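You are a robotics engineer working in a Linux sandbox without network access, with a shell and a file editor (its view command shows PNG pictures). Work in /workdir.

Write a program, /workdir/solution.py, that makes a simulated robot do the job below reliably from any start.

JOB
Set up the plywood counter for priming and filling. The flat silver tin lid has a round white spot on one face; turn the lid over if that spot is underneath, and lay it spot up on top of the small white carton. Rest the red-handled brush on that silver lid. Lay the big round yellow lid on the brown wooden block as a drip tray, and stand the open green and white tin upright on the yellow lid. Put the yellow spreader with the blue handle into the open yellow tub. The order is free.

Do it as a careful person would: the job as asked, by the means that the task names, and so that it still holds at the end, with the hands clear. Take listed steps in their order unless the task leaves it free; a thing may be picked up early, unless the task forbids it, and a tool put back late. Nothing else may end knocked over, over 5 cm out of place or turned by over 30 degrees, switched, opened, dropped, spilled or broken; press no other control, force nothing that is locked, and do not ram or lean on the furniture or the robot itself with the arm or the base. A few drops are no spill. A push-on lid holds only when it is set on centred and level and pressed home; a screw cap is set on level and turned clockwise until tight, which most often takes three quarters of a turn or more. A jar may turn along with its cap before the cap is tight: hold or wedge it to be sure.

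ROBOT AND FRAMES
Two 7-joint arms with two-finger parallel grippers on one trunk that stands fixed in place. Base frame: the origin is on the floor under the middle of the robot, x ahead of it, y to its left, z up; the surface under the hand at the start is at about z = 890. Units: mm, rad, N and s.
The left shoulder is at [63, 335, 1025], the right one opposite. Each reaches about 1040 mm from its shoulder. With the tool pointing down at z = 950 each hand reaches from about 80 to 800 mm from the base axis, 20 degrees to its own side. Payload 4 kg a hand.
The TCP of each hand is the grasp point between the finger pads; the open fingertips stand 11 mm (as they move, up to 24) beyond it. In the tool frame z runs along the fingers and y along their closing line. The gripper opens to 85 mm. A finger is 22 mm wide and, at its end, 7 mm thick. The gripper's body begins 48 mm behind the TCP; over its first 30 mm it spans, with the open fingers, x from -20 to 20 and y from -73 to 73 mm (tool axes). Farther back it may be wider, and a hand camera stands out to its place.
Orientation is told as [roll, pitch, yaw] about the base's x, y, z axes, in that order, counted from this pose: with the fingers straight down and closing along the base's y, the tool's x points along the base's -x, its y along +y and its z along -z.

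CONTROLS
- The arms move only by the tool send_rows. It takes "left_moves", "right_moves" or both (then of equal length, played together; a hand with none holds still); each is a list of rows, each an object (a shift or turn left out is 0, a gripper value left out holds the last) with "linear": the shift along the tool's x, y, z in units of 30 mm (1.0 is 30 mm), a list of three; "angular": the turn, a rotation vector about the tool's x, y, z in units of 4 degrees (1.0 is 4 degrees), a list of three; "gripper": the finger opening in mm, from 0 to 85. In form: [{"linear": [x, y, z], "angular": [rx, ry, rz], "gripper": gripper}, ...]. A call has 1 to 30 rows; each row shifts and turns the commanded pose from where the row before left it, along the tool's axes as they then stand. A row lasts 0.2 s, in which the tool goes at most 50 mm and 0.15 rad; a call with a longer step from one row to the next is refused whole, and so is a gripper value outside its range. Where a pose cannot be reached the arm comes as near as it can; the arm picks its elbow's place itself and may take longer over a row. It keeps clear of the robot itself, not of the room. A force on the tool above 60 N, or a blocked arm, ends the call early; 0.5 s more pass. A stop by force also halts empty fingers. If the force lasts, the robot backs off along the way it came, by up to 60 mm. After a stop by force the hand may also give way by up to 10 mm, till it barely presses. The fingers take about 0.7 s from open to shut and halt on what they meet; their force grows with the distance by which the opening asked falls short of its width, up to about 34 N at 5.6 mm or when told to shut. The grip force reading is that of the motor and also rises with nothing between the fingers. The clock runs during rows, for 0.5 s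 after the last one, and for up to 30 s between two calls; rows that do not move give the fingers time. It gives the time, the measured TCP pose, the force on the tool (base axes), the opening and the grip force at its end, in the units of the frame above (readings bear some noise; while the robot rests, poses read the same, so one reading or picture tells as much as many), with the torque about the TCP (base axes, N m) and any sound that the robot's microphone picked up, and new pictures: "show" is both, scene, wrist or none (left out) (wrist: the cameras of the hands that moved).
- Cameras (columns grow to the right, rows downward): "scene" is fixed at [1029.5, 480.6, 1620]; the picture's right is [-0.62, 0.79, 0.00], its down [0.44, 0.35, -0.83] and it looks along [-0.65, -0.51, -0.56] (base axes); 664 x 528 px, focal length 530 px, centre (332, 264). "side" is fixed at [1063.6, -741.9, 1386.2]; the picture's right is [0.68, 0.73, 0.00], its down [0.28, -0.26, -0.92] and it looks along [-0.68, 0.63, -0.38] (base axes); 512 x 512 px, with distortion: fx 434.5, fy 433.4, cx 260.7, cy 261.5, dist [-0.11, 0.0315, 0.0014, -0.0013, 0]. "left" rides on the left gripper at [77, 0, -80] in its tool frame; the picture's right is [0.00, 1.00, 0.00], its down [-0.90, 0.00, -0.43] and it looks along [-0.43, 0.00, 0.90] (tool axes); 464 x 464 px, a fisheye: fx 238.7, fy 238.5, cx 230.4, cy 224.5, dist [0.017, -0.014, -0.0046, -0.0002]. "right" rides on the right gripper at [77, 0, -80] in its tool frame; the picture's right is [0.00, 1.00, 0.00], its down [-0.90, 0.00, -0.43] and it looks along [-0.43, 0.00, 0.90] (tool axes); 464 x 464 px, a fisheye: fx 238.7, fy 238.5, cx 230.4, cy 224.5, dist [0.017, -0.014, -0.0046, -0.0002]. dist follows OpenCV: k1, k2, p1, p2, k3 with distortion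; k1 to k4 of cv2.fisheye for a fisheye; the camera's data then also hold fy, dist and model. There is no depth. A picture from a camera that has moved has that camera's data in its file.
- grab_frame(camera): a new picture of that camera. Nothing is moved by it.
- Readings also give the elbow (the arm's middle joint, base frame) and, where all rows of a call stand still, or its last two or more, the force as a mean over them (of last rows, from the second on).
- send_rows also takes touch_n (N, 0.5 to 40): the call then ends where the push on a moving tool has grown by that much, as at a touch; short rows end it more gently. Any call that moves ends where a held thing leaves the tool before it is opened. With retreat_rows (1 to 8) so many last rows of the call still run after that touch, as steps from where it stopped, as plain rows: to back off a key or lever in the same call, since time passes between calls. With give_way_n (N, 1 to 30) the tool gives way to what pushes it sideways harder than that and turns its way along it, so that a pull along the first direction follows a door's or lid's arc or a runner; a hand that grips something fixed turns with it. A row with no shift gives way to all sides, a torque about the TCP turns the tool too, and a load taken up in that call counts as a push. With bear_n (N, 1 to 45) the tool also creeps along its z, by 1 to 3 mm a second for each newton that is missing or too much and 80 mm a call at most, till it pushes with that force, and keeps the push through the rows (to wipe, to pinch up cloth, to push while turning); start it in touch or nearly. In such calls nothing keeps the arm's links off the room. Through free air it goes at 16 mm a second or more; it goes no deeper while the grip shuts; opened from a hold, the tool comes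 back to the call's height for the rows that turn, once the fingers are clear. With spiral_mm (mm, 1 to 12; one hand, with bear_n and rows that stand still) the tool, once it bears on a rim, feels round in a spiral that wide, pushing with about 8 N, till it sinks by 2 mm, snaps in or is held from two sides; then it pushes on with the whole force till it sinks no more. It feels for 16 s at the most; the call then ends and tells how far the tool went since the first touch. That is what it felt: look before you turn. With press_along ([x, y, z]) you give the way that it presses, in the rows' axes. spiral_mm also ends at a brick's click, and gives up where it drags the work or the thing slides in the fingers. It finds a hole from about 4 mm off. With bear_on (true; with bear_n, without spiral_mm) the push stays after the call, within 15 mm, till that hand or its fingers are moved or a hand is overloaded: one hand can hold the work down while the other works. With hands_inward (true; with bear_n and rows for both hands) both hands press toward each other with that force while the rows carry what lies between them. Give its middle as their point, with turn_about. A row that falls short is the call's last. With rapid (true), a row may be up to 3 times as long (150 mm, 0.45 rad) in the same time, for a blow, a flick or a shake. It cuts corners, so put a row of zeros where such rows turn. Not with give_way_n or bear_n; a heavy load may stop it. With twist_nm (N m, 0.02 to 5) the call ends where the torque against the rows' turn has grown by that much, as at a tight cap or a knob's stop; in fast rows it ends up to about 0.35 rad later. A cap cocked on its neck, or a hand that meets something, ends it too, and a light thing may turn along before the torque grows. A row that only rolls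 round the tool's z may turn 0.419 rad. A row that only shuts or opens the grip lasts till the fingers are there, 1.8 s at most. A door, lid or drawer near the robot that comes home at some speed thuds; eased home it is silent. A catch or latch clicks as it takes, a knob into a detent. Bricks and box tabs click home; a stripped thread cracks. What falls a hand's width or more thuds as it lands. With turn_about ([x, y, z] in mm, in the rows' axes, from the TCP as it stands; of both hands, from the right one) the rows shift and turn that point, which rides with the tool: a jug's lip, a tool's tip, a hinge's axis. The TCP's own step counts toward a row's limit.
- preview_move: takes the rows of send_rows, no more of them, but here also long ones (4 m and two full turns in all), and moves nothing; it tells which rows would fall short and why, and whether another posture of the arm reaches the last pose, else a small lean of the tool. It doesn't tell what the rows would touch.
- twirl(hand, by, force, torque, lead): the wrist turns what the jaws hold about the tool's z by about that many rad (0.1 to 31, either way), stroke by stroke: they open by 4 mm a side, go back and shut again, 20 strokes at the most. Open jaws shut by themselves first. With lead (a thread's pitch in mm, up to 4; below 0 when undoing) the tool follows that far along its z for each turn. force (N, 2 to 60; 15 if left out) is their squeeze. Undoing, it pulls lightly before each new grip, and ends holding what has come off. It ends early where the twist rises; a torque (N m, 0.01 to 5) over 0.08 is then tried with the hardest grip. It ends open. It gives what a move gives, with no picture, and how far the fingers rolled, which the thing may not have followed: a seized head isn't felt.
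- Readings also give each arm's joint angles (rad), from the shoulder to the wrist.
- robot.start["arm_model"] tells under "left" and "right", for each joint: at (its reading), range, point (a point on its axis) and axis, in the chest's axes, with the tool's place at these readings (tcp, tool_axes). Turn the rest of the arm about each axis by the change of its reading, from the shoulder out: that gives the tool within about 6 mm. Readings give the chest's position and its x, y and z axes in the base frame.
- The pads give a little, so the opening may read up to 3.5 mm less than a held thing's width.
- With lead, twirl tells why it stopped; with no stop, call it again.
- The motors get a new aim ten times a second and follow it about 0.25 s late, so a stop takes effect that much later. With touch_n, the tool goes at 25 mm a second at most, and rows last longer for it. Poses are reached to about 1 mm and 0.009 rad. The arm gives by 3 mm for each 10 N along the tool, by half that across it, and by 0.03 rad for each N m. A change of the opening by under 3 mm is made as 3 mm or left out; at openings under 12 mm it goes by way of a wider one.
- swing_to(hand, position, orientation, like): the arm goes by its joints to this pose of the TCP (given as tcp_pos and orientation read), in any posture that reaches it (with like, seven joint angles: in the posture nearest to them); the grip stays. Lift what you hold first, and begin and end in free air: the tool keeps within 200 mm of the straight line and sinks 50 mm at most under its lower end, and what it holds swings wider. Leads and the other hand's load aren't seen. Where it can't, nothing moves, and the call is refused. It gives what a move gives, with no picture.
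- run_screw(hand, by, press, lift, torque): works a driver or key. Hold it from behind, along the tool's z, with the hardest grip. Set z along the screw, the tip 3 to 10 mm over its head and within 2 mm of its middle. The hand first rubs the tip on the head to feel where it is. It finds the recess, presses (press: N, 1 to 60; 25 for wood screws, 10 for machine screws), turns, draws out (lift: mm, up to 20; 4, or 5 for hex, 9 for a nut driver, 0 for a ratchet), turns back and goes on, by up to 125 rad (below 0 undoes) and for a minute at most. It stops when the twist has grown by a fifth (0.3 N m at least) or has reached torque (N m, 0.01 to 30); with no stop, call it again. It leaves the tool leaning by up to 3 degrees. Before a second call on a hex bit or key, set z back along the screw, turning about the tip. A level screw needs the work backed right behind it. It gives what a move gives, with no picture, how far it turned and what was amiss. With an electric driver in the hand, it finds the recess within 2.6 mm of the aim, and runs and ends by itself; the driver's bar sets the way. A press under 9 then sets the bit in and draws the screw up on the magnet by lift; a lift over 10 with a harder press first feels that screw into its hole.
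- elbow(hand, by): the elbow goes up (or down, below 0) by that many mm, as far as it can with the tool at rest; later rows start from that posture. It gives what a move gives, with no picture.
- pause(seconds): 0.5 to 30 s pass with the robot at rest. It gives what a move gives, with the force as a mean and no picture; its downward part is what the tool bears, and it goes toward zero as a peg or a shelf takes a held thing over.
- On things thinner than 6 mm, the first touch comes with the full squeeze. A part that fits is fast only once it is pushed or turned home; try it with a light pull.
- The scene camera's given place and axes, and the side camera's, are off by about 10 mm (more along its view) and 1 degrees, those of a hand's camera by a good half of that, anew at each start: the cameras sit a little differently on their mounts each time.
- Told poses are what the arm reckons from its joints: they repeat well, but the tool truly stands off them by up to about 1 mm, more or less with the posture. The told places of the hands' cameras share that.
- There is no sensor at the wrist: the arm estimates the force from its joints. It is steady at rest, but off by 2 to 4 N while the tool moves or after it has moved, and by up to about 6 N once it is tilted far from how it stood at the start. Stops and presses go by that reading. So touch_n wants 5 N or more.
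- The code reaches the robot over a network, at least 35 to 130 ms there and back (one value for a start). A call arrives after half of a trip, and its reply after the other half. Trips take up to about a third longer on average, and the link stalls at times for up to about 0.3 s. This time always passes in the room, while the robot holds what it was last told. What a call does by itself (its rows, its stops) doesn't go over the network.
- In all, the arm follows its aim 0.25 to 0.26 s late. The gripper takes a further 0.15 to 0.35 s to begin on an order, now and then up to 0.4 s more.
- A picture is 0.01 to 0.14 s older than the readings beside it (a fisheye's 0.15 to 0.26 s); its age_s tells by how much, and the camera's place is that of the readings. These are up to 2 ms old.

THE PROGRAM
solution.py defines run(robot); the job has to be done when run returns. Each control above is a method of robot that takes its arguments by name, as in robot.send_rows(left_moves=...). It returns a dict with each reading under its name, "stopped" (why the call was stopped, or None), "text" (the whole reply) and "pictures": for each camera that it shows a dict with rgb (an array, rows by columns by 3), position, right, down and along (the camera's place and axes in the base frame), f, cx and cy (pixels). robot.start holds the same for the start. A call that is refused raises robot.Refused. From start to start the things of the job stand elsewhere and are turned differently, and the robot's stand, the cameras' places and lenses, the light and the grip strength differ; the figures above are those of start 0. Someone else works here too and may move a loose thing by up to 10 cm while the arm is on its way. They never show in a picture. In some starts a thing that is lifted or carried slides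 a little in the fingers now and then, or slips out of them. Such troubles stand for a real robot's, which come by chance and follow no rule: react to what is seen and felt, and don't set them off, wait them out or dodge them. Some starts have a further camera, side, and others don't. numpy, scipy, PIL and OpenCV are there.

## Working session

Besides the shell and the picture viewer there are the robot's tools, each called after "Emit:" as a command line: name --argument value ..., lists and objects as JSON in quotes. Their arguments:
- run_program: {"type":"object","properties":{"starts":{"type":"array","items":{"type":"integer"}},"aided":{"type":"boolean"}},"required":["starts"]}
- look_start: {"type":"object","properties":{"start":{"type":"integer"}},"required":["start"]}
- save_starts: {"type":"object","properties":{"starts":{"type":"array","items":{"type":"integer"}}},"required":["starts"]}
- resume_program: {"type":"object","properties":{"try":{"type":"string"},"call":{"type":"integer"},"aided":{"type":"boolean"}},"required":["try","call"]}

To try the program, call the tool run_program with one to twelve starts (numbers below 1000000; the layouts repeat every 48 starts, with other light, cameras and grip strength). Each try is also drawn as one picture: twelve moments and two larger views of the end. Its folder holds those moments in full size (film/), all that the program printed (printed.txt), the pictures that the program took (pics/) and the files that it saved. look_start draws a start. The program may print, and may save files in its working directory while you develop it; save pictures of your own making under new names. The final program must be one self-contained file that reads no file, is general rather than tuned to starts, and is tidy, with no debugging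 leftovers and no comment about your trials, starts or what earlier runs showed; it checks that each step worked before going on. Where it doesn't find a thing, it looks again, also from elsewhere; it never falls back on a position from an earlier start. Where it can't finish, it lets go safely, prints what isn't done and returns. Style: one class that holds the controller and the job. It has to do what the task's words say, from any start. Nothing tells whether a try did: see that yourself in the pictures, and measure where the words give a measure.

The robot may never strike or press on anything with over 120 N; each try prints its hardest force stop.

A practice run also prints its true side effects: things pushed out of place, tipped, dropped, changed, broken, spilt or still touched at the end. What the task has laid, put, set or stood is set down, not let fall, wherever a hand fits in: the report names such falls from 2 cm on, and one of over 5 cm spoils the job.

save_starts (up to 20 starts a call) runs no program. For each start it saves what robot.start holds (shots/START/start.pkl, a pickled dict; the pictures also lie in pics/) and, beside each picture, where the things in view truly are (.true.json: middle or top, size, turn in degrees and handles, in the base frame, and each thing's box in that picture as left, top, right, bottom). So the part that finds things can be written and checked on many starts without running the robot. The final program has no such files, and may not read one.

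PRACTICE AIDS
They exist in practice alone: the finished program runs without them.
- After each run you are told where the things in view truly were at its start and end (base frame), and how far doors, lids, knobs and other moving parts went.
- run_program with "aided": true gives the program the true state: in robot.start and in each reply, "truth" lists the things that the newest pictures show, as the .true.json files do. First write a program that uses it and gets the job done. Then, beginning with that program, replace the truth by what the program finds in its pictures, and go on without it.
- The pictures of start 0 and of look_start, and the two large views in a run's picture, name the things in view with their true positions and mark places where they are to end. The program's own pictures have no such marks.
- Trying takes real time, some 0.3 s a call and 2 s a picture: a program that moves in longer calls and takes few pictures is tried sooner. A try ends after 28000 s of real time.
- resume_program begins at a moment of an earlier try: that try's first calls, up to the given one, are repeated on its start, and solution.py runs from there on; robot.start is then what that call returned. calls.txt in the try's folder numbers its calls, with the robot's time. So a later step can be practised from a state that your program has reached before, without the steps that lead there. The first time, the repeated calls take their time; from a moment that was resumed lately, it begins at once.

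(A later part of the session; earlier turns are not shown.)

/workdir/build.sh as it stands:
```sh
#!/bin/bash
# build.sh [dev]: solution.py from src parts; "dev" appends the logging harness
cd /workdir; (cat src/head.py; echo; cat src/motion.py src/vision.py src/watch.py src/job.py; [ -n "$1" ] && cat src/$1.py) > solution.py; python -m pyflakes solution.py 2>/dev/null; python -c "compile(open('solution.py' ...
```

```bash
cd /workdir && cat src/watch.py; cat src/dev.py
```

```text
    # ---------------------------------------------------------------- watching

    def snap(self, cameras):
        """New views from these cameras, taken at rest."""
        self.command("pause", seconds=0.5)
        return [self.make_view(camera, self.robot.grab_frame(camera=camera)["pictures"][camera])
                for camera in cameras]

    def usual_poses(self, name, views):
        """Poses at which a thing may lie: on the counter, on its goal, or a lid aslant."""
        guesses = self.guesses(name, views, TOP)
        for pose in guesses + self.guesses_on(name, views, GOAL.get(name)):
            yield 0.0, self.fit({name: pose}, views, LEVEL)[name]
        if name == "silver lid":
            for pose in guesses[:2] + self.guesses(name, views, TOP + 25, 2):
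                for heading in range(0, 360, 60):
                    aslant = self.pose((*pose[:2, 3], TOP + 20), self.aim(heading, -70, 0))
                    yield -0.055, self.fit({name: aslant}, views, LOOSE, reaches=(9, 7, 5, 3))[name]

    def fallen_poses(self, name, views):
        """Poses at which a thing may have landed, on or against the other things."""
        guesses = self.guesses(name, views, TOP + 12, 2)
        for base in ("block", "yellow lid", "tin", "carton"):
            guesses += self.guesses_on(name, views, base)
        for pose in guesses:
            yield -0.055, self.fit({name: pose}, views, LOOSE, reaches=(12, 9, 7, 5, 3))[name]

    def guesses_on(self, name, views, base):
        if base not in self.things or base in (name, "tub"):
            return []
        top = self.top_of(base)
        return [pose for pose in self.guesses(name, views, top[2])
                if np.linalg.norm(pose[:3, 3] - top) < SIZE[base][0] + 30][:2]

    def locate(self, name, views, search=False):
        """Updates a thing's pose from the views. False if they show that it has gone."""
        rated = [(0.33, None)]
        if name in self.things:
            known = self.things[name]
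            pose = self.fit({name: known}, views, LOOSE if self.tilt(name) > 5 else LEVEL)[name]
            (score, seen), (before, _) = (self.agreement(name, each, views) for each in (pose, known))
            if seen < 12:
                score, pose = 0.45, known
            elif score < before + min(np.linalg.norm((pose - known)[:3, 3]) / 100, 0.06) - 0.02:
                score, pose = before, known
            if (score >= 0.45 and not search) or (score > 0.15 and self.covered(name)):
                self.things[name] = pose
                return True
            rated.append((score + 0.06, pose))
        for poses in (self.usual_poses, self.fallen_poses):
            for bonus, pose in poses(name, views):
                if self.room_for(name, pose) > -12 and self.on_counter(pose[:3, 3], 0):
                    score, seen = self.agreement(name, pose, views)
                    rated.append((bonus + score * (seen + 1) / (seen + 8), pose))
            score, pose = max(rated, key=lambda pair: pair[0])
            if score > 0.48 or name not in self.handled:
                break
        if pose is not None:
            self.things[name] = pose
        return pose is not None

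    def locate_load(self, hand, views):
        """Follows how far the held thing has slid and turned between the pads."""
        load, tool = self.held[hand], self.tool(hand)
        pose = self.fit({load.name: tool @ load.hold}, views, (15, 15, 10, 6, 6, 6))[load.name]
        if self.agreement(load.name, pose, views)[0] > 0.4:
            hold = np.linalg.inv(tool) @ pose
            twist = Rotation.from_matrix(hold[:3, :3] @ load.hold[:3, :3].T).as_rotvec(True)[1]
            twist *= load.name in GRIP_AT and abs(twist) > 8
            load.hold = self.pose((hold[0, 3], load.hold[1, 3], hold[2, 3]),
                                  self.turn("y", twist) @ load.hold[:3, :3])
        self.things[load.name] = tool @ load.hold

    def look(self):
        """Updates all things from one picture of each camera. Returns those that have gone."""
        self.views = [self.develop(view) for view in self.snap(self.mounts)]
        carried = [load.name for load in self.held.values() if load]
        for hand in HANDS:
            if self.held[hand]:
                self.locate_load(hand, self.views)
        gone = [name for name in SIZE if name in self.things and name not in carried
                and not self.locate(name, self.views)]
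        if self.rests_on("silver lid", "carton", 50) and self.sees_spot():
            self.spot_up = True
        return gone

    def lookout(self, hand, place, shift=(0, 0, 0)):
        position, heading, dip, roll = place
        side = 1 if hand == "left" else -1
        return self.pose(np.add(position, shift) * (1, side, 1), self.aim(side * heading, dip, roll))

    def visit(self, hand, pose):
        self.jaws(hand, 85)
        plan = self.choose(hand, [(0, [pose], None)], 85)
        return plan is not None and self.travel(plan)

    def parked(self, hand):
        return self.miss(hand, self.lookout(hand, LOOKOUTS[-1])) < 30

    def park(self, hand):
        if not self.parked(hand):
            self.visit(hand, self.lookout(hand, LOOKOUTS[-1]))
        self.rest[hand] = self.joints(hand), self.tool(hand)

    def survey(self, shift):
        """Looks over the counter from several places and finds all things anew."""
        views = []
        for hand in sorted(HANDS, key=self.parked):
            for place in LOOKOUTS:
                self.visit(hand, self.lookout(hand, place, shift))
                views += self.snap([hand])
            self.park(hand)
        views += self.snap([camera for camera in self.mounts if camera not in HANDS])
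        first = self.counter is None
        if first:
            self.balance(views)
        self.views = [self.develop(view) for view in views]
        if first:
            self.find_counter(views)
        for name in SIZE:
            if not self.locate(name, views, search=True):
                self.things.pop(name, None)
            if first and self.things and name in ("yellow lid", "carton"):
                self.things = self.fit(self.things, views, LEVEL, True, (16, 12, 8, 5, 3))
                self.find_counter(views)
        self.find_clutter(views)
        if "silver lid" in self.things and self.distance(self.at("silver lid"), self.clutter) < 25:
            del self.things["silver lid"]
            self.find_clutter(views)
        spot = self.sees_spot()
        self.spot_up = self.spot_up if spot is None else spot

    def search(self):
        """Surveys the counter, and again from other places while something is newly missing."""
        for shift in ((0, 0, 0), (70, -40, -40), (-40, 70, 40)):
            self.survey(shift)
            if set(SIZE) - set(self.things) <= self.missing:
                break
        self.missing = set(SIZE) - set(self.things)

    def sees_spot(self):
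        """Whether any view shows the spot's edge on the silver lid. None if none could tell."""
        if "silver lid" not in self.things:
            return None
        points = self.apply(self.things["silver lid"], np.array(
            [self.ring(radius, SIZE["silver lid"][2], 16) for radius in (4, 12, 27, 35)]))
        steps = []
        for view in self.views:
            seen = ~self.hidden(view, points, ["silver lid"]).any(0)
            pixels = self.project(view, points)
            if seen.sum() > 7 and cv2.contourArea(pixels[1].astype(np.float32)) > 15:
                shade = np.log(self.sample(view.shades, pixels, cv2.INTER_LINEAR)[:, seen, 0])
                inner, edge, outer = np.diff(shade, axis=0)
                steps.append(abs(np.median(edge)) - np.median(np.abs(inner + outer)))
        self.spot_log = steps
        return bool(max(steps) > 0.12) if steps else None


# ------------------------------------------------------------------ dev harness (not in the final file)
import pickle,time
NAMES={'primer tin lid':'silver lid','downlight box':'carton','filler tub lid':'yellow lid','oak worktop offcut':'block','primer tin':'tin','plastic spreader':'spreader','yellow filler tub':'tub','paint brush':'brush'}
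class Tap:
    def __init__(s,robot): s.r=robot; s.start=robot.start; s.Refused=robot.Refused; s.n=0; s.truth={}; s.log=open('log.txt','w')
    def __getattr__(s,name):
        def call(**a):
            try: o=getattr(s.r,name)(**a)
            except s.Refused as e: s.n+=1; print('REFUSED',name,str(e)[:150]); print(s.n,'REFUSED',name,e,file=s.log); raise
            s.n+=1
            for t in o.get('truth') or []:
                if t['name'] in NAMES: s.truth[NAMES[t['name']]]=t
            if name=='grab_frame': s.pic=s.n
            elif name!='pause':
                h=a.get('hand') or [k[:-6] for k in a if k.endswith('_moves')][0]
                print(s.n,'%.0f'%o['t'],h[0],name[:5],[k for k in a if k.endswith('_n')],o[h+'_tcp_pos'],'F',o[h+'_contact_force'],'w',o[h+'_width'],'q',np.round(o[h+'_joint angles'],2).tolist(),'dq %.2f'%np.abs(np.array(a['like'])-o[h+'_joint angles']).max() if 'like' in a else '',(o['stopped'] or '')[:120],o.get('sound') or '',file=s.log,flush=True)
                if o['stopped'] and 'touch_n' not in a: print('STOP',s.n,o['stopped'][:100])
            return o
        return call
class Dev(CounterJob):
    def __init__(s,r): super().__init__(r); s.rec=[]; s.shots=[]
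    def say(s,*a): print(s.robot.n,*a,file=s.robot.log,flush=True)
    def make_view(s,c,p):
        s.shots.append((c,{**p,'rgb':cv2.imencode('.png',p['rgb'])[1]},{k:v for k,v in s.now.items() if k not in('pictures','truth','text')})); return super().make_view(c,p)
    def state(s): return pickle.dumps({k:getattr(s,k) for k in ('held','rest','things','clutter','counter','mounts','white','spot_up','missing','handled')})
    def watched(s,kind,f,*a):
        s.shots=[]; s.robot.truth={}; before=s.state(); old=dict(s.things); r=f(*a); T=dict(s.robot.truth); out=[]; bad=[]
        s.rec.append(dict(kind=kind,n=s.robot.n,before=before,after=s.state(),shots=s.shots,truth=T))
        for n,p in s.things.items():
            c=s.apply(p,np.array([[0,0,16.5 if n=='yellow lid' else SIZE[n][2]/2]]))[0]
            e=np.linalg.norm(c-T[n]['centre']) if n in T else -1
            if n in old and np.linalg.norm((p-old[n])[:3,3])>25 and not any(l and l.name==n for l in s.held.values()): bad.append('%s moved %d'%(n,np.linalg.norm((p-old[n])[:3,3])))
            out.append('%s(%d,%d,%d)%.2f/%d e%.0f'%(n[:3],*p[:3,3],*s.agreement(n,p,s.views),e))
            if e>8 and not (n=='spreader' and s.done(n)): bad.append('%s err %.0f'%(n,e))
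        s.say(kind,' '.join(out),'spot',s.spot_up,np.round(getattr(s,'spot_log',[]),2).tolist(),'gone',r,'truth',[(n[:3],t['centre'],t['tilt']) for n,t in T.items() if n in GOAL])
        if bad or r: print('[%d'%s.robot.n,kind,*bad,'gone %s]'%r if r else ']',end=' ')
        return r
    def look(s): return s.watched('look',super().look)
    def survey(s,shift): print('|',end=' '); return s.watched('survey',super().survey,shift)
    def act(s,a,f,n,p):
        d=np.degrees(np.arcsin(-p.poses[1][2,2])); s.say('ACT',a,n,p.hand,p.cost,d); k=s.robot.n; r=f(n,p)
        print('%s%s-%s%d@%d%s%s'%(a,n[:2],p.hand[0],round(d),k,'ASIDE' if a=='P' and p.note.aside else '','' if r else '!FAIL'),end=' '); return r
    def slide(s,n,p): return s.act('s',super().slide,n,p)
    def pick(s,n,p): return s.act('G',super().pick,n,p)
    def place(s,n,p): return s.act('P',super().place,n,p)
    def go_to(s,p):
        r=super().go_to(p)
        if not r: print('NOROUTE@%d'%s.robot.n if s.still_holds(p.hand) else 'LOST@%d'%s.robot.n,end=' ')
        return r
    def next_step(s,n):
        r=super().next_step(n)
        if r[2] is None: print('NOPLAN-%s-%s@%d'%(r[0].__name__,r[1][:2],s.robot.n),end=' ')
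        return r
def run(robot):
    j=Dev(Tap(robot)); t=time.process_time()
    try: j.work()
    finally: pickle.dump((robot.start['arm_model'],j.rec),open('rec.pkl','wb')); print('cpu %.0f'%(time.process_time()-t))
```

```bash
cd /workdir && cat src/vision.py
```

```text
    # ---------------------------------------------------------------- pictures

    def make_view(self, camera, picture):
        """A picture with its camera's pose and lens, and a mask of what the robot leaves free."""
        axes = np.column_stack([picture[key] for key in ("right", "down", "along")])
        view = SimpleNamespace(
            camera=camera, frame=self.pose(picture["position"], axes), rgb=picture["rgb"],
            focal=np.array([picture["f"], picture.get("fy", picture["f"])]),
            centre=np.array([picture["cx"], picture["cy"]]),
            dist=picture.get("dist", np.zeros(5)), fisheye=picture.get("model") == "fisheye")
        lit = (cv2.blur(view.rgb, (9, 9)).max(2) > 10).astype(np.uint8)
        view.free = cv2.erode(lit, np.ones((17, 17)))
        for hand in HANDS:
            balls = self.arm_balls(hand, self.joints(hand), self.tool(hand))
            local = self.apply(np.linalg.inv(self.eye(view)), balls[:, :3])
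            sizes = view.focal[0] * (1.2 * balls[:, 3] + 6) / np.linalg.norm(local, axis=1)
            for pixel, size, depth in zip(self.project(view, balls[:, :3]), sizes, local[:, 2]):
                if depth > 20 and np.abs(pixel).max() < 2000:
                    cv2.circle(view.free, pixel.astype(int).tolist(), int(size), 0, -1)
        if camera in HANDS:
            palm = self.project(view, self.apply(self.tool(camera), np.array([[28.0, 0, -52]])))
            view.free[int(palm[0, 1]):] = 0
        return view

    def eye(self, view):
        return view.frame @ self.mounts[view.camera]

    def project(self, view, points):
        frame = self.eye(view)
        local = (points - frame[:3, 3]) @ frame[:3, :3]
        plane, k = local[..., :2] / np.maximum(local[..., 2:], 1e-3), view.dist
        square = (plane ** 2).sum(-1, keepdims=True) + 1e-12
        if view.fisheye:
            angle = np.arctan(np.sqrt(square))
            plane = plane * angle / np.sqrt(square) * np.polyval([*k[::-1], 1], angle ** 2)
        else:
            skew = np.array([k[3], k[2]])
            plane = (plane * (np.polyval([k[4], k[1], k[0], 1], square) + 2 * plane @ skew[:, None])
                     + square * skew)
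        return np.where(square < (6 if view.fisheye else 1.5), view.centre + view.focal * plane, -1e4)

    @staticmethod
    def sample(image, pixels, blend=cv2.INTER_NEAREST):
        spots = pixels.reshape(-1, pixels.shape[-2], 2).astype(np.float32)
        return cv2.remap(image, spots, None, blend).reshape(pixels.shape[:-1] + image.shape[2:])

    @staticmethod
    def grid(height, step=4.0):
        """Points on a level plane over the whole counter, with x along the first axis."""
        x, y = np.mgrid[80:1320:step, -660:620:step]
        return np.stack([x, y, np.full_like(x, height)], -1)

    @staticmethod
    def tones(view):
        """Log brightness and the two log colour ratios of each pixel."""
        logs = np.log(cv2.GaussianBlur(view.rgb.astype(np.float32), (0, 0), 1.0) + 8)
        return np.dstack([logs.mean(2), logs[..., 0] - logs[..., 1], logs[..., 1] - logs[..., 2]])

    def balance(self, views):
        """Takes the bare counter, which fills most of these views, as each camera's white."""
        points = self.grid(TOP, 10.0)[30:90, 25:100]
        for camera in self.mounts:
            found = []
            for view in (view for view in views if view.camera == camera):
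                pixels = self.project(view, points)
                found.append(self.sample(self.tones(view), pixels)[self.sample(view.free, pixels) > 0])
            found = np.vstack(found)
            usual = np.median(found, 0)
            self.white[camera] = np.median(found[np.abs(found - usual).max(1) < 0.15], 0)

    def develop(self, view):
        """Gives each pixel its share of each colour, and a shade in which edges show."""
        tones = self.tones(view) - self.white[view.camera]
        near = np.array([(np.hypot(tones[..., 1] - a, tones[..., 2] - b) + 1e-3) ** -3
                         for a, b in COLOURS.values()], np.float32)
        view.masks = dict(zip(COLOURS, near / near.sum(0)))
        pale, lit = view.masks["pale"], tones[..., 0] > -0.8
        cool = np.clip((-tones[..., 1] - tones[..., 2] - 0.018) / 0.032, 0, 1)
        view.masks.update(wood=pale * lit * (1 - cool), grey=pale * lit * cool, dark=pale * ~lit,
                          bare=pale * lit * np.maximum(1 - cool, tones[..., 0] > -0.25))
        mix = np.array([[1, 1, 1], [2, -1, -1], [1, 1, -2]]) / np.array([[1], [3], [3]])
        linear = np.exp(tones @ mix)
        view.shades = (linear @ np.array([[0.33, 1.5, 0], [0.33, -1.5, 1.5], [0.33, 0, -1.5]])
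                       ).astype(np.float32)
        return view

    def shows(self, view, pixels, colours):
        return sum(self.sample(view.masks[colour], pixels) for colour in colours.split())

    def hidden(self, view, points, skip):
        """Which points the robot, the picture's border or another thing hides from this view."""
        way = self.eye(view)[:3, 3] - points
        rays = points[..., None, :] + way[..., None, :] * np.geomspace(5, 330, 16)[:, None]
        solids = [self.solid(pose, SIZE[name], 0 if name in ROUND else None)
                  for name, pose in self.things.items() if name not in skip]
        return ((self.distance(rays, solids).min(-1) < 0)
                | (self.sample(view.free, self.project(view, points)) == 0))

    # ------------------------------------------------------------------ shapes

    def corners(self, shape):
        *outline, low, high = shape
        if len(outline) == 2:
            return np.vstack([self.ring(outline[0], low, 48), self.ring(outline[1], high, 48)])
        return np.array([(x, side * half, z) for x, half in (outline[:2], outline[2:])
                         for side in (1, -1) for z in (low, high)], float)

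    def silhouette(self, view, shape, pose, count=48):
        """Points round a part's outline in its own frame, their pixels and outward normals."""
        corners = self.corners(shape)
        local = self.apply(np.linalg.inv(self.eye(view)) @ pose, corners)
        plane = (local[:, :2] / np.maximum(local[:, 2:], 10)).astype(np.float32)
        hull = cv2.convexHull(plane, returnPoints=False)[:, 0]
        loop = corners[np.append(hull, hull[0])]
        run = np.append(0, np.cumsum(np.linalg.norm(np.diff(loop, axis=0), axis=1)))
        places = (np.arange(count) + 0.5) * run[-1] / count + np.array([[0], [-2], [2]])
        points = np.stack([np.interp(places, run, part, period=run[-1]) for part in loop.T], -1)
        pixels, before, after = self.project(view, self.apply(pose, points))
        normals = (after - before)[:, ::-1] * (1, -1)
        return points[0], pixels, normals / (np.linalg.norm(normals, axis=1, keepdims=True) + 1e-9)

    def edges(self, name, pose, view, reach):
        """Where a thing's outline really runs in a view, within reach pixels of where it should."""
        found = []
        steps = np.arange(-reach - 3, reach + 3.1, 0.5)
        for colours, shape in PARTS[name]:
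            points, pixels, normals = self.silhouette(view, shape, pose)
            lines = pixels[:, None] + steps[:, None] * normals[:, None]
            inward = ndimage.uniform_filter1d(self.shows(view, lines, colours), 5, 1)
            left, right = (self.sample(view.shades, lines + normals[:, None, ::-1] * side, cv2.INTER_LINEAR)
                           for side in ((1, -1), (-1, 1)))
            shades = (left + right) / 2
            slope = np.linalg.norm(shades[:, 8:-4] - shades[:, 4:-8], axis=2)
            slope = slope / (slope + 2 * np.linalg.norm((left - right)[:, 6:-6], axis=2) + 0.06)
            match = inward[:, 2:-10] * (0.35 + 0.65 * slope) - inward[:, 10:-2] * (0.35 - 0.35 * slope)
            best = np.argmax(match * (1 - 0.2 * (steps[6:-6] / reach) ** 2), 1)
            rows = np.arange(len(best))
            seen = (~self.hidden(view, self.apply(pose, points), [name])
                    & (self.sample(view.free, lines[:, [0, -1]]).min(1) > 0))
            if name == "counter":
                seen &= (points[:, 0] < 1) | (points[:, 1] > 439)
            spacing = np.minimum(np.linalg.norm(pixels - np.roll(pixels, 1, 0), axis=1), 8) / 8
            found.append(np.column_stack([points, lines[rows, best + 6], normals,
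                                          np.clip(match[rows, best], 0, 1), spacing])[seen])
        found = np.vstack(found)
        return SimpleNamespace(name=name, view=view, points=found[:, :3], pixels=found[:, 3:5],
                               normals=found[:, 5:7], match=found[:, 7], weight=found[:, 8])

    def nudged(self, pose, change):
        """The pose moved by three shifts and three turns (degrees) along its own axes."""
        return pose @ self.pose(change[:3], Rotation.from_rotvec(change[3:], True).as_matrix())

    def fit(self, poses, views, play, calibrate=False, reaches=(9, 5, 3)):
        """Moves the things, and with calibrate the cameras too, until their outlines match."""
        names, cameras = list(poses), list(self.mounts) if calibrate else []
        scale = np.array([play] * len(names) + [
            np.array([5, 5, 7, 0.6, 0.6, 0.6]) * (1 if camera in HANDS else 2) for camera in cameras])
        values = np.zeros(scale.size)

        def placed(values):
            changes = values.reshape(-1, 6) * scale
            for camera, change in zip(cameras, changes[len(names):]):
                self.mounts[camera] = self.nudged(np.eye(4), change)
            return {name: self.nudged(poses[name], change) for name, change in zip(names, changes)}

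        def misses(values):
            now = placed(values)
            return np.concatenate([[]] + [
                ((self.project(edge.view, self.apply(now[edge.name], edge.points)) - edge.pixels)
                 * edge.normals).sum(1) for edge in edges])

        for reach in reaches:
            now = placed(values)
            edges = [self.edges(name, now[name], view, reach) for name in names for view in views]
            trust = np.concatenate([edge.weight * np.clip(edge.match - 0.25, 0, 1) for edge in edges])
            miss = misses(values)
            slopes = np.column_stack([(misses(values + step) - miss) / 1e-3
                                      for step in 1e-3 * np.eye(len(values))])
            change = np.zeros_like(values)
            for softness in (reach, reach / 2, reach / 3, reach / 3):
                weights = trust / (1 + ((miss + slopes @ change) / softness) ** 2)
                change = -np.linalg.solve(slopes.T * weights @ slopes + np.eye(len(values)),
                                          slopes.T * weights @ miss + values)
            values = values + change
        return placed(values)

    def agreement(self, name, pose, views):
        """How well a thing's outline shows at this pose (0 to 1), and how much of it is in view."""
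        edges = [self.edges(name, pose, view, 1.5) for view in views]
        seen = sum(edge.weight.sum() for edge in edges)
        return sum(edge.weight @ edge.match for edge in edges) / (seen + 1), seen

    # ----------------------------------------------------------------- finding

    def plan_view(self, views, height, colours):
        """For each point of a level plane, the share of the views in which it has one of these
        colours, and the edge that they agree on, as a complex number of twice its angle."""
        points, total, weights = self.grid(height), 0.0, 0.1
        for view in views:
            pixels, way = self.project(view, points), self.eye(view)[:3, 3] - points
            weight = self.sample(view.free, pixels) * np.clip(way[..., 2], 0, None) / np.linalg.norm(way, axis=-1)
            along, across = np.gradient(self.sample(view.shades, pixels, cv2.INTER_LINEAR), axis=(0, 1))
            slope = (along + 1j * across) ** 2
            edge = slope.sum(-1) / (np.abs(slope).sum(-1) + 0.001)
            total = total + weight * np.array([self.shows(view, pixels, colours), edge.real, edge.imag])
            weights = weights + weight
        return (total / weights).astype(np.float32)

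    def stencils(self, shape, heading):
        """Filters for a plan view: a part's top against a band round it, and its edges."""
        outline = self.corners(shape) @ self.turn("z", heading).T / 4 + 31
        inner = np.zeros((63, 63), np.uint8)
        cv2.fillConvexPoly(inner, cv2.convexHull((16 * outline[:, 1::-1]).astype(np.int32)), 1, shift=4)
        depth = ndimage.distance_transform_edt(inner) - ndimage.distance_transform_edt(1 - inner)
        plus, minus, rim = (depth > 0) & (depth < 7), (depth < 0) & (depth > -4), np.abs(depth) < 1.5
        along, across = np.gradient(ndimage.gaussian_filter(depth, 1.5))
        edge = rim * np.exp(2j * np.arctan2(across, along)) * 1.5 / rim.sum()
        return np.array([plus / plus.sum() - minus / minus.sum(), edge.real, edge.imag], np.float32)

    def guesses(self, name, views, height, count=4):
        """The likeliest free poses of a thing that lies level at this height."""
        headings = [0] if name in ROUND else np.arange(0, 360 if len(PARTS[name]) > 1 else 180, 10)
        scores = 0.0
        for colours, shape in PARTS[name]:
            plan = self.plan_view(views, height + shape[-1], colours)
            scores += np.array([sum(map(cv2.filter2D, plan, [-1] * 3, self.stencils(shape, heading)))
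                                for heading in headings])
        points, best = self.grid(height), scores.max(0)
        peaks = (best == ndimage.maximum_filter(best, 7)) & (best > 0.15) & self.on_counter(points, -5)
        order = np.argsort(-best[peaks])[:5 * count]
        poses = [self.flat(point, headings[turn]) for point, turn
                 in zip(points[peaks][order], scores.argmax(0)[peaks][order])]
        return [pose for pose in poses if self.room_for(name, pose) > -25][:count]

    def room_for(self, name, pose):
        """The gap between a thing at this pose and the others; below zero where they overlap."""
        middle = UP * SIZE[name][2] / 2
        corners = np.vstack([self.corners(shape) for _, shape in PARTS[name]]) - middle
        points = np.vstack([middle + share * corners for share in (0.2, 0.6, 1)])
        solids = [self.solid(self.things[other] @ self.flat(-100 * UP),
                             np.add(SIZE[other], 100 * UP), 0 if other in ROUND else None)
                  for other in self.things if other != name and self.at(other)[2] < pose[2, 3] + 12
                  and (name in GRIP_AT or other not in GRIP_AT)]
        return self.distance(self.apply(pose, points), solids).min()

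    def find_counter(self, views):
        """Finds the counter's near, left and right edges as steps in the share of warm colours."""
        points, warm = self.grid(TOP), self.plan_view(views, TOP, "wood brown yellow red")[0]
        x, y = points[:, 0, 0], points[0, :, 1]
        rise = ndimage.gaussian_filter1d(np.median(warm[:, np.abs(y) < 300], 1), 2, order=1)
        near = x[np.argmax(rise * (x < 600))]
        rise = ndimage.gaussian_filter1d(np.median(warm[(x > near) & (x < near + 800)], 0), 2, order=1)
        left, right = y[np.argmin(rise * (y > 200))], y[np.argmax(rise * (y < -200))]
        pose = self.fit({"counter": self.flat((near, left - 440, TOP))}, views,
                        (20, 20, 0.1, 0.01, 0.01, 3))["counter"]
        self.counter = SimpleNamespace(frame=pose @ self.flat((0, 440, 0)), span=left - right)

    def on_counter(self, points, margin):
        local = (points - self.counter.frame[:3, 3]) @ self.counter.frame[:3, :3]
        return ((self.inside(points) > margin) & (local[..., 0] < DEPTH - margin)
                & (-local[..., 1] < self.counter.span - margin))

    def find_clutter(self, views):
        """Boxes round whatever else covers the counter in all views."""
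        heights = np.array([12, 45, 90, 150, 220, 300, 400])
        points = np.array([self.grid(TOP + height, 10.0) for height in heights[:-1]])
        bare = seen = 0.0
        for view in views:
            free = view.free.copy()
            for name, pose in self.things.items():
                for _, shape in PARTS[name]:
                    outline = self.silhouette(view, shape, pose)[1]
                    outline = outline[outline[:, 0] > -1e3].astype(np.int32)
                    if len(outline):
                        cv2.fillConvexPoly(free, cv2.convexHull(outline), 0)
            pixels = self.project(view, points)
            weight = self.sample(cv2.erode(free, np.ones((7, 7))), pixels)
            bare, seen = bare + weight * self.shows(view, pixels, "bare"), seen + weight
        filled = np.logical_and.accumulate(bare <= 0.25 * seen) & (seen[0] > 3)
        tops = heights[filled.sum(0)] * self.on_counter(points[0], 15)
        labels, count = ndimage.label(ndimage.binary_opening(tops > heights[0], np.ones((3, 3))))
        self.clutter = []
        for cells in (labels == label + 1 for label in range(count)):
            middle, size, heading = cv2.minAreaRect(points[0, cells, :2].astype(np.float32))
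            size = (size[0] / 2 + 10, size[1] / 2 + 10, np.percentile(tops[cells], 70))
            self.clutter.append(self.solid(self.flat((*middle, TOP), heading), size))
```

```bash
cd /workdir && ls runs runs/017* && cat lg.sh rp.py mkexp.sh ed.py && cat runs/017*27*/printed.txt | cut -c1-1800
```

```text
runs:
004_start0
005_start0
006_start0
007_start0
008_start0
009_start27
009_start39
009_start4
009_start9
010_start0
010_start1
010_start11
010_start12
010_start13
010_start14
010_start15
010_start16
010_start2
010_start3
010_start7
010_start8
011_start65
011_start67
011_start70
011_start72
011_start77
011_start78
011_start79
011_start80
011_start81
011_start82
011_start84
011_start85
012_start100
012_start105
012_start123
012_start135
012_start58
012_start74
012_start91
012_start92
012_start93
012_start94
012_start95
013_start0
013_start3
014_start1
014_start2
014_start3
014_start7
015_start1
016_start15
016_start24
016_start4
016_start9
017_start13
017_start17
017_start27
017_start34
017_start39
017_start8

runs/017_start13:
calls.txt
film
film.png
log.txt
pics
printed.txt
rec.pkl
solution.py

runs/017_start17:
calls.txt
film
film.png
log.txt
pics
printed.txt
rec.pkl
solution.py

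runs/017_start27:
calls.txt
film
film.png
log.txt
pics
printed.txt
rec.pkl
solution.py

runs/017_start34:
calls.txt
film
film.png
log.txt
pics
printed.txt
rec.pkl
solution.py

runs/017_start39:
calls.txt
film
film.png
log.txt
pics
printed.txt
rec.pkl
solution.py

runs/017_start8:
calls.txt
film
film.png
log.txt
pics
printed.txt
rec.pkl
solution.py
#!/bin/bash
# lg.sh rundir from to [width]
awk -v a=$2 -v b=$3 '$1>=a && $1<=b' /workdir/runs/$1/log.txt | sed -E 's/ q \[[^]]*\]//; s/\.0([],])/\1/g; s/, /,/g; s/ \[\] / /' | cut -c1-${4:-420}
"""replay helpers for dev runs: load(rundir) -> list of records; restore(rec) -> job with state before, views"""
from off import *
import pickle,glob,sys
def load(d): return pickle.load(open(glob.glob('/workdir/runs/%s/rec.pkl'%d)[0],'rb'))
def restore(model,r,when='before'):
    j=M.CounterJob(SimpleNamespace(start={**r['shots'][0][2],'arm_model':model,'pictures':{}},Refused=ValueError))
    j.__dict__.update(pickle.loads(r[when])); V=[]
    if not j.white: j.white=pickle.loads(r['after'])['white']
    for c,p,now in r['shots']:
        j.now=now; V.append(j.develop(j.make_view(c,{**p,'rgb':cv2.imdecode(p['rgb'],1)})))
    j.views=V; return j,V
def get(d,n,when='before'):
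    model,R=load(d); r=min(R,key=lambda r:abs(r['n']-n)); return (*restore(model,r,when),r)
def crop(j,v,c,half,poses,size=300):
    p=j.project(v,np.array([c],float))[0]; d=np.linalg.norm(j.eye(v)[:3,3]-c); h=int(np.clip(half*v.focal[0]/d,20,230)); z=2
    im=np.pad(draw(j,v,poses,z=z),((900,900),(900,900),(0,0))); x,y=(np.clip(p,-200,860)*z+900).astype(int)
    return cv2.resize(im[y-z*h:y+z*h,x-z*h:x+z*h],(size,size),interpolation=cv2.INTER_AREA)
if __name__=='__main__':   # rp.py out-cols half  dir:n:name ...
    ims=[]
    for a in sys.argv[3:]:
        d,n,name=a.split(':'); j,V,r=get(d,int(n),'after'); name=[k for k in M.SIZE if k.startswith(name)][0]
        c=np.array(r['truth'][name]['centre']) if name in r['truth'] else j.at(name)
        ims+=[crop(j,v,c,float(sys.argv[2]),{name:j.things[name]} if name in j.things else {}) for v in (V if len(V)<6 else [V[k] for k in (1,2,6,8)])]
    sheet(ims,int(sys.argv[1]))
#!/bin/bash
# mkexp.sh file.py : solution.py = dev build + exp_base + file
cd /workdir; ./build.sh dev >/dev/null; cat src/exp_base.py $1 >> solution.py; python -c "compile(open('solution.py').read(),'s','exec')"
def sub(f,a,b):
    f='/workdir/'+f; s=open(f).read(); assert s.count(a)==1,(f,s.count(a),a); open(f,'w').write(s.replace(a,b))
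def cut(f,a,b,new=''):
    f='/workdir/'+f; s=open(f).read(); i=s.index(a); k=s.index(b,i) if b else len(s); open(f,'w').write(s[:i]+new+s[k:])
| ssi-r62@35!FAIL | Gsp-r80@78 Psp-r65@94 ssi-l75@113!FAIL | ssi-r62@160!FAIL | NOPLAN-slide-si@192 | ssi-r62@229!FAIL | NOPLAN-slide-si@261 | ssi-r62@298!FAIL | NOPLAN-slide-si@330 | ssi-r62@367 [377 look silver lid moved 113 ] sye-r90@384 Gye-l20@414 [449 look gone ['silver lid']] Pye-l14@449 Gti-l45@468 [480 look gone ['silver lid']] Pti-l45@480 [489 look gone ['silver lid']] ssi-r75@500 ssi-r75@520 ssi-r90@537 Gsi-l32@562 Psi-l13@580 Gbr-r70@599 Pbr-r70@616 | cpu 244
```

```bash
cd /workdir && cat ksim.py both.sh pos.py; nproc
```

```text
"""kinematic dry run of the planner on the recorded layouts (no physics, no pictures)"""
from off import *
import sys,pickle
from scipy.spatial.transform import Rotation
from v6 import state
TOP,UP,SIZE=M.TOP,M.UP,M.SIZE
VERB=os.environ.get('V')
class K(M.CounterJob):
    def setq(s,h,q):
        T=s.forward(h,q)[0][0]; s.now={**s.now,h+'_joint angles':list(q),h+'_tcp_pos':T[:3,3],h+'_orientation':Rotation.from_matrix(T[:3,:3]@M.TOOL_AT_ZERO).as_euler('xyz')}
    def swing(s,h,q): s.n+=1; s.setq(h,q); return True
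    def jaws(s,h,o): s.now={**s.now,h+'_width':o if o or s.act!="pick" else M.WIDTH[s.name]}
    def move(s,h,poses,step=25,**k):
        s.n+=1
        touch=False
        for p in poses:
            touch=s.act=='slide' and 'touch_n' in k
            if touch: p=s.shifted(p,10*UP)
            q=s.joints(h)[None]
            for t in s.between(s.tool(h),p,np.linspace(0,1,8)): q,ok=s.inverse(h,t[None],q)
            s.setq(h,q[0])
            if not ok[0]: s.log.append('SHORT'); return False
        return not touch
    def look(s):
        s.looks+=1
        for h,l in s.held.items():
            if l: s.things[l.name]=s.tool(h)@l.hold
        return []
    def search(s):
        s.log.append('|')
        for h in sorted(M.HANDS,key=s.parked): s.park(h)
    def note(s,a,n,p):
        s.act,s.name=a,n; T=p.poses[1]; d=np.degrees(np.arcsin(-T[2,2]))
        s.log.append('%s%s-%s%.1f/%d%s'%({'slide':'s','pick':'G','place':'P'}[a],n[:2],p.hand[0],p.cost,d,'ASIDE' if a=='place' and p.note.aside else ''))
        if VERB: print(a,n,p.hand,'%.1f'%p.cost,T[:3,3].round(),'->',p.poses[-1][:3,3].round(),'hd %d dip %d'%(s.bearing(T[:3,2]),d),p.joints,'t %.0f'%(time.time()-s.t0))
    def slide(s,n,p): s.note('slide',n,p); r=super().slide(n,p); s.act=0; return r
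    def pick(s,n,p): s.note('pick',n,p); r=super().pick(n,p); s.act=0; return r
    def place(s,n,p):
        s.note('place',n,p); r=super().place(n,p); s.act=0
        if n=='silver lid': s.spot_up=True
        if n=='tin' and s.tilt('silver lid')>5: s.things['silver lid']=s.flat((*s.at('silver lid')[:2],TOP))
        return r
    def go_to(s,p):
        r=super().go_to(p)
        if not r: s.log.append('NOROUTE')
        return r
    def next_step(s,n):
        r=super().next_step(n)
        if r[2] is None: s.log.append('NOPLAN-%s-%s'%(r[0].__name__,r[1][:2]))
        return r
def make(s):
    f='v/k%d.pkl'%s
    if not os.path.exists(f):
        j,V,T=state(s)
        for n in ('silver lid','spreader','brush'):
            if n in T and T[n]['centre'][2]>800:
                j.things[n]=j.flat((*T[n]['centre'][:2],TOP),T[n]['yaw'])
                if n=='silver lid' and T[n]['tilt']<175:
                    j.things[n]=max((j.fit({n:j.pose((*T[n]['centre'][:2],T[n]['centre'][2]-4),j.aim(h,-70,0))},V,M.LOOSE)[n] for h in range(0,360,60)),key=lambda p:j.agreement(n,p,V)[0])
        j.find_clutter(V); pickle.dump((data.rec(s)[0]['now'],j.things,j.counter,j.clutter),open(f,'wb'))
    now,things,counter,clutter=pickle.load(open(f,'rb'))
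    k=K(SimpleNamespace(start={**now,'pictures':{}},Refused=ValueError)); k.things,k.counter,k.clutter=things,counter,clutter
    k.log=[]; k.n=k.looks=k.act=0; k.t0=time.time(); return k
def one(s):
    k=make(s); k.work(); print('%2d'%(s%48),' '.join(k.log),'n%d l%d %.0fs'%(k.n,k.looks,time.time()-k.t0),flush=True)
ALL=sorted({s%48:s for s in data.FILES if s%48 not in (5,6,10,16,20,23,26,38)}.values(),key=lambda s:s%48)
if __name__=='__main__':
    for s in (ALL[int(sys.argv[1][1:])::2] if sys.argv[1][0]=='h' else map(int,sys.argv[1:])): one(s)
export OMP_NUM_THREADS=1 OPENBLAS_NUM_THREADS=1
python $1 h0 > v/h0.txt 2>&1 & python $1 h1 > v/h1.txt 2>&1; wait; cat v/h0.txt v/h1.txt | cut -c1-${2:-400}
from ksim import *
for s in ALL:
    k=make(s); print('%2d'%(s%48),' '.join('%s(%d,%d)'%(n[:3],*k.at(n)[:2]) for n in k.things),'edge %d left %d hd %.0f'%(*k.counter.frame[:2,3],k.bearing(k.counter.frame[:3,0])))
2
```

```bash
cd /workdir && ./lg.sh 017_start27 20 45 500; echo; ./lg.sh 017_start27 105 122 300; echo; ./lg.sh 017_start27 360 384 500
```

```text
21 35 r swing [379.4,-364.4,1287.8] F [1.4,-0.4,-0.9] w 85.1 dq 0.02  
22 36 r swing [330.2,-400,1239.8] F [-0.6,0.3,-1] w 85.1 dq 0.01  
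27 survey tub(633,-339,890)0.64/242 e2 blo(895,65,889)0.72/232 e1 yel(460,-49,889)0.76/283 e1 tin(728,260,889)0.66/321 e2 car(631,40,890)0.58/261 e1 sil(763,26,906)0.59/152 e5 spr(813,-166,889)0.64/184 e2 bru(426,-322,889)0.63/191 e2 spot False [-0.07000000029802322,-0.019999999552965164,-0.019999999552965164,-0.019999999552965164,-0.05000000074505806,-0.009999999776482582,-0,-0.009999999776482582,-0,0] gone None truth [('sil',[766,28,911],163),('yel',[460,-50,906],0),('tin',[730,260,925],0),('s
28 56 r send_ [330,-400.2,1239.8] F [-0.5,0.4,-0.6] w 0.0   
29 59 r swing [562.5,-193.8,1280.6] F [0.2,-0.1,-0.9] w 0.0 dq 0.01  
30 62 r swing [748.7,-2.1,990.6] F [-0.8,0.6,-0.2] w 0.0 dq 0.08  
35 look tub(634,-338,890)0.75/52 e2 blo(895,64,889)0.71/126 e1 yel(460,-49,889)0.63/75 e1 tin(729,261,889)0.62/186 e2 car(631,40,890)0.60/111 e1 sil(766,26,908)0.54/81 e3 spr(814,-166,889)0.68/48 e2 bru(428,-325,889)0.58/26 e5 spot False [-0.07000000029802322,-0.019999999552965164,-0.019999999552965164,-0.019999999552965164,-0.05000000074505806,-0.009999999776482582,-0,-0.009999999776482582,-0,0] gone truth [('sil',[766,28,911],163),('yel',[460,-50,906],0),('tin',[730,260,925],0),('spr',[812,-16
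35 ACT s silver lid right 5.2118717138798765 62.000000000000014
36 65 r send_ [751.2,-3.8,952.6] F [0.4,1.7,-0.1] w 0.0   
37 67 r send_ ['touch_n'] [751.1,-3.4,935.7] F [0.9,-0.6,4.1] w 0.0   
38 68 r send_ [751.2,-3.2,972.8] F [-1,0.3,0.5] w 0.0   
39 70 r send_ [751.3,-3.7,973.7] F [-1.3,-1.2,0.9] w 85.1   
42 74 r swing [479.6,-200.4,1240.7] F [0.7,0.2,-1.1] w 85.1 dq 0.00  
45 81 r swing [619.4,-230,1240] F [0.1,1.9,-1.4] w 85.1 dq 0.02  

105 185 r swing [330.2,-399.6,1240.3] F [-0.3,1.3,-0.4] w 85.1 dq 0.04  
106 187 l send_ [330.3,400.2,1240.4] F [-1.1,-0.3,-0.4] w 0.0   
107 190 l swing [584.1,223.4,1269] F [1.3,1.4,-0.7] w 0.0 dq 0.05  
108 192 l swing [752.2,53.9,990.7] F [0.1,0.8,-0.7] w 0.0 dq 0.08  
113 look tub(634,-339,890)0.65/100 e2 blo(895,65,889)0.72/103 e1 yel(460,-50,889)0.71/70 e1 tin(728,262,890)0.64/154 e3 car(630,38,890)0.58/65 e2 sil(763,28,909)0.60/76 e3 spr(640,-332,937)0.00/0 e-1 bru(426,-321,889)0.59/54 e2 spot False [-0.029999999329447746,-0.009999999776482582,-0.0099999997764
113 ACT s silver lid left 5.619978358623672 74.99999999999997
114 195 l send_ [753,56.3,952.9] F [0.2,-0.2,0.3] w 0.0   
115 197 l send_ ['touch_n'] [752.7,53.4,936.5] F [-3.2,-0.4,8] w 0.0   
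116 198 l send_ [753.1,55.1,973.2] F [-0.7,-0.3,-1.8] w 0.0   
117 200 l send_ [753.1,55,973.3] F [-0.2,0,-1.9] w 85.1   
120 202 l swing [750.8,62.4,983.7] F [-0.6,0,-1.4] w 85.1 dq 0.02  
121 204 l swing [725.4,110.6,1028.4] F [0.1,0.3,-0.4] w 85.1 dq 0.04  
122 206 l swing [678.3,150.8,1086] F [-0.5,-0.1,0.2] w 85.1 dq 0.02  

360 660 r send_ [330.5,-400.1,1239.9] F [-1.3,0.5,0.5] w 0.0   
361 663 r swing [567.7,-185.2,1274.2] F [1.5,1,0.3] w 0.0 dq 0.03  
362 666 r swing [746.6,-1.8,991.1] F [0.4,0.5,-0.4] w 0.0 dq 0.08  
367 look tub(635,-339,890)0.75/50 e3 blo(896,64,889)0.72/127 e1 yel(461,-49,889)0.63/75 e1 tin(729,261,890)0.62/186 e1 car(628,41,890)0.61/110 e1 sil(763,26,907)0.54/80 e3 spr(640,-332,937)0.00/0 e-1 bru(427,-323,889)0.56/26 e4 spot False [0,-0.009999999776482582,-0,0,-0.009999999776482582,-0.009999999776482582,-0.009999999776482582,-0,-0,0.009999999776482582] gone truth [('sil',[763,29,910],163),('yel',[460,-50,906],0),('tin',[730,260,925],0),('bru',[425,-321,896],1)]
367 ACT s silver lid right 4.927641956768731 62.000000000000014
368 669 r send_ [749.4,-2.7,952.2] F [-0.6,1.2,0.8] w 0.0   
369 671 r send_ ['touch_n'] [749,-2.2,935.5] F [0.5,-1.1,1.8] w 0.0  stopped in row 7 (right hand): the force on the tool changed by as much as was asked; the commanded pose now lies on the 
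370 678 r send_ ['bear_n'] [715.5,-82.3,915.5] F [2.1,3.6,6.5] w 0.0   
371 682 r send_ ['bear_n'] [696.8,-126.8,915.6] F [1.1,4.3,5.9] w 0.0   
372 683 r send_ [696.5,-129.3,971.4] F [0.2,2,-0.3] w 0.0   
377 look tub(634,-338,890)0.74/47 e2 blo(897,65,889)0.73/116 e2 yel(459,-50,889)0.63/102 e1 tin(728,261,890)0.64/148 e2 car(629,41,890)0.62/116 e1 sil(747,9,889)0.50/88 e1 spr(640,-332,937)0.00/0 e-1 bru(428,-323,889)0.52/36 e4 spot False [0,-0.009999999776482582,-0,0,-0.009999999776482582,-0.009999999776482582,-0.009999999776482582,-0,-0,0.009999999776482582] gone truth [('sil',[746,10,894],180),('yel',[460,-50,906],0),('tin',[730,260,925],0),('bru',[425,-321,896],1)]
378 699 r send_ [696.8,-129.3,971.7] F [0,1.8,-0.2] w 0.0   
379 702 r swing [459.5,-50.7,984.2] F [-1.5,0,-0.2] w 0.0 dq 0.10  
384 look tub(634,-339,890)0.72/78 e2 blo(897,65,889)0.74/98 e1 yel(461,-50,889)0.65/103 e2 tin(728,261,890)0.64/148 e2 car(629,41,890)0.58/108 e1 sil(743,7,889)0.52/50 e3 spr(640,-332,937)0.00/0 e-1 bru(428,-323,889)0.39/27 e4 spot False [0,-0.009999999776482582,-0,0,-0.009999999776482582,-0.009999999776482582,-0.009999999776482582,-0,-0,0.009999999776482582] gone truth [('sil',[746,10,894],180),('yel',[460,-50,906],0),('tin',[730,260,925],0),('bru',[425,-321,896],1)]
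384 ACT s yellow lid right 0.3310577161153398 90.0
```

```bash
cd /workdir && python rp.py 4 130 017_start27:35:silver 017_start27:377:silver && cat src/exp_base.py
```

```text
def resumed(robot,d,n,cls=Dev):
    model,R=pickle.load(open('/workdir/runs/%s/rec.pkl'%d,'rb')); r=max((r for r in R if r['n']<=n),key=lambda r:r['n'])
    t=Tap(robot); t.n=n; t.start={**r['shots'][0][2],**robot.start,'arm_model':model,'pictures':{}}
    j=cls(t); j.__dict__.update(pickle.loads(r['after'])); return j
def tr(j,name,cam='scene'):
    j.robot.grab_frame(camera=cam); t=j.robot.truth.get(name); return t and (t['centre'],t['tilt'],t['yaw'])
```

View /workdir/v/a.png

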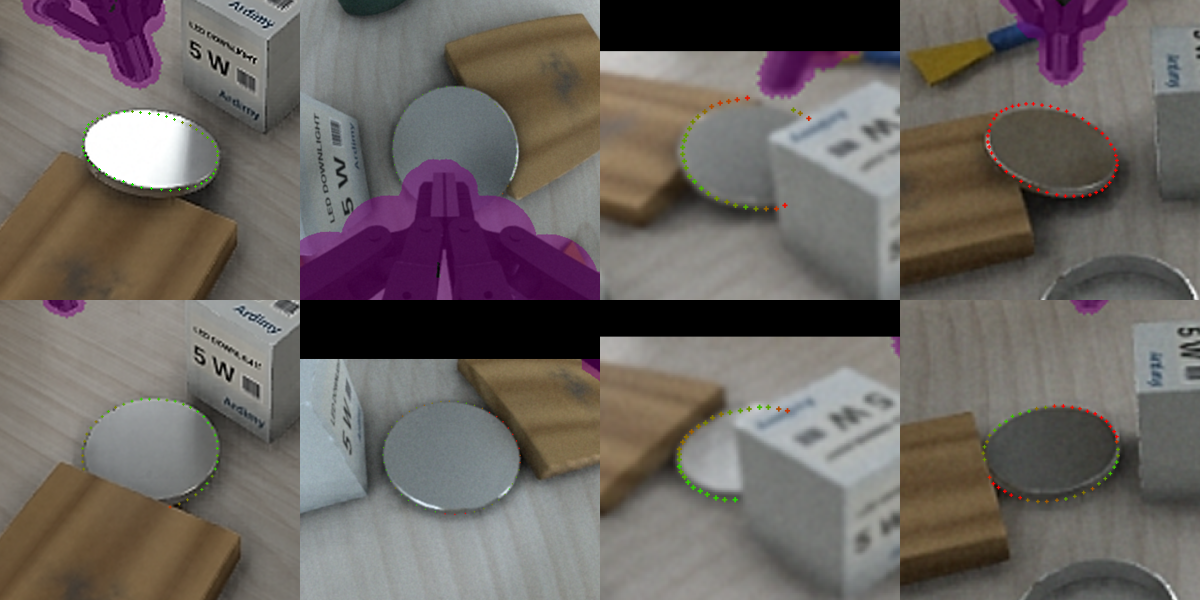

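```bash
cd /workdir && python rp.py 4 130 017_start27:449:silver 017_start27:480:silver 017_start27:489:silver; ./lg.sh 017_start27 440 502 330 | grep -E "look|ACT"
```

```text
449 look tub(634,-339,890)0.67/118 e2 blo(894,65,889)0.61/80 e2 yel(895,63,978)0.41/94 e5 tin(728,261,890)0.61/93 e2 car(626,39,890)0.53/44 e3 sil(743,7,889)0.16/16 e4 spr(640,-332,937)0.00/0 e-1 bru(426,-321,889)0.58/63 e2 spot False [0,-0.009999999776482582,-0,0,-0.009999999776482582,-0.009999999776482582,-0.009999999776482582
449 ACT P yellow lid left 6.225262233940421 14.012912335421408
458 look tub(634,-339,890)0.67/115 e2 blo(894,64,889)0.64/64 e2 yel(895,68,916)0.62/117 e1 tin(729,261,890)0.64/109 e2 car(626,39,890)0.51/41 e3 sil(743,7,889)0.40/23 e4 spr(640,-332,937)0.00/0 e-1 bru(426,-321,889)0.55/53 e2 spot False [0,-0.009999999776482582,-0,0,-0.009999999776482582,-0.009999999776482582,-0.0099999997764825
468 look tub(634,-339,890)0.67/118 e2 blo(895,63,889)0.60/80 e1 yel(896,68,916)0.65/121 e1 tin(728,259,890)0.63/148 e2 car(627,40,890)0.54/66 e3 sil(742,7,889)0.36/53 e4 spr(640,-332,937)0.00/0 e-1 bru(426,-321,889)0.57/62 e2 spot False [0,-0.009999999776482582,-0,0,-0.009999999776482582,-0.009999999776482582,-0.0099999997764825
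468 ACT G tin left 3.38839170411593 45.00050386315713
480 look tub(634,-338,890)0.65/92 e2 blo(895,64,889)0.61/54 e1 yel(894,67,916)0.70/64 e1 tin(897,68,977)0.55/118 e1 car(627,39,890)0.56/55 e2 sil(742,7,889)0.25/29 e4 spr(640,-332,937)0.00/0 e-1 bru(426,-321,889)0.59/57 e2 spot False [0,-0.009999999776482582,-0,0,-0.009999999776482582,-0.009999999776482582,-0.009999999776482582,
480 ACT P tin left 1.4978756753350173 45.0
489 look tub(634,-338,890)0.65/93 e3 blo(895,64,889)0.62/60 e1 yel(894,67,916)0.67/71 e1 tin(893,65,937)0.62/116 e2 car(627,39,890)0.54/55 e3 sil(742,7,889)0.24/29 e4 spr(640,-332,937)0.00/0 e-1 bru(426,-321,889)0.59/57 e2 spot False [0,-0.009999999776482582,-0,0,-0.009999999776482582,-0.009999999776482582,-0.009999999776482582,
500 look tub(633,-339,890)0.73/64 e2 blo(895,64,889)0.62/72 e1 yel(895,67,916)0.67/96 e1 tin(897,65,937)0.57/137 e2 car(626,39,890)0.52/95 e3 sil(743,7,889)0.53/72 e4 spr(640,-332,937)0.00/0 e-1 bru(428,-324,889)0.55/28 e5 spot False [0,-0.009999999776482582,-0,0,-0.009999999776482582,-0.009999999776482582,-0.009999999776482582,
500 ACT s silver lid right 3.8568706189183573 74.99999999999997
```

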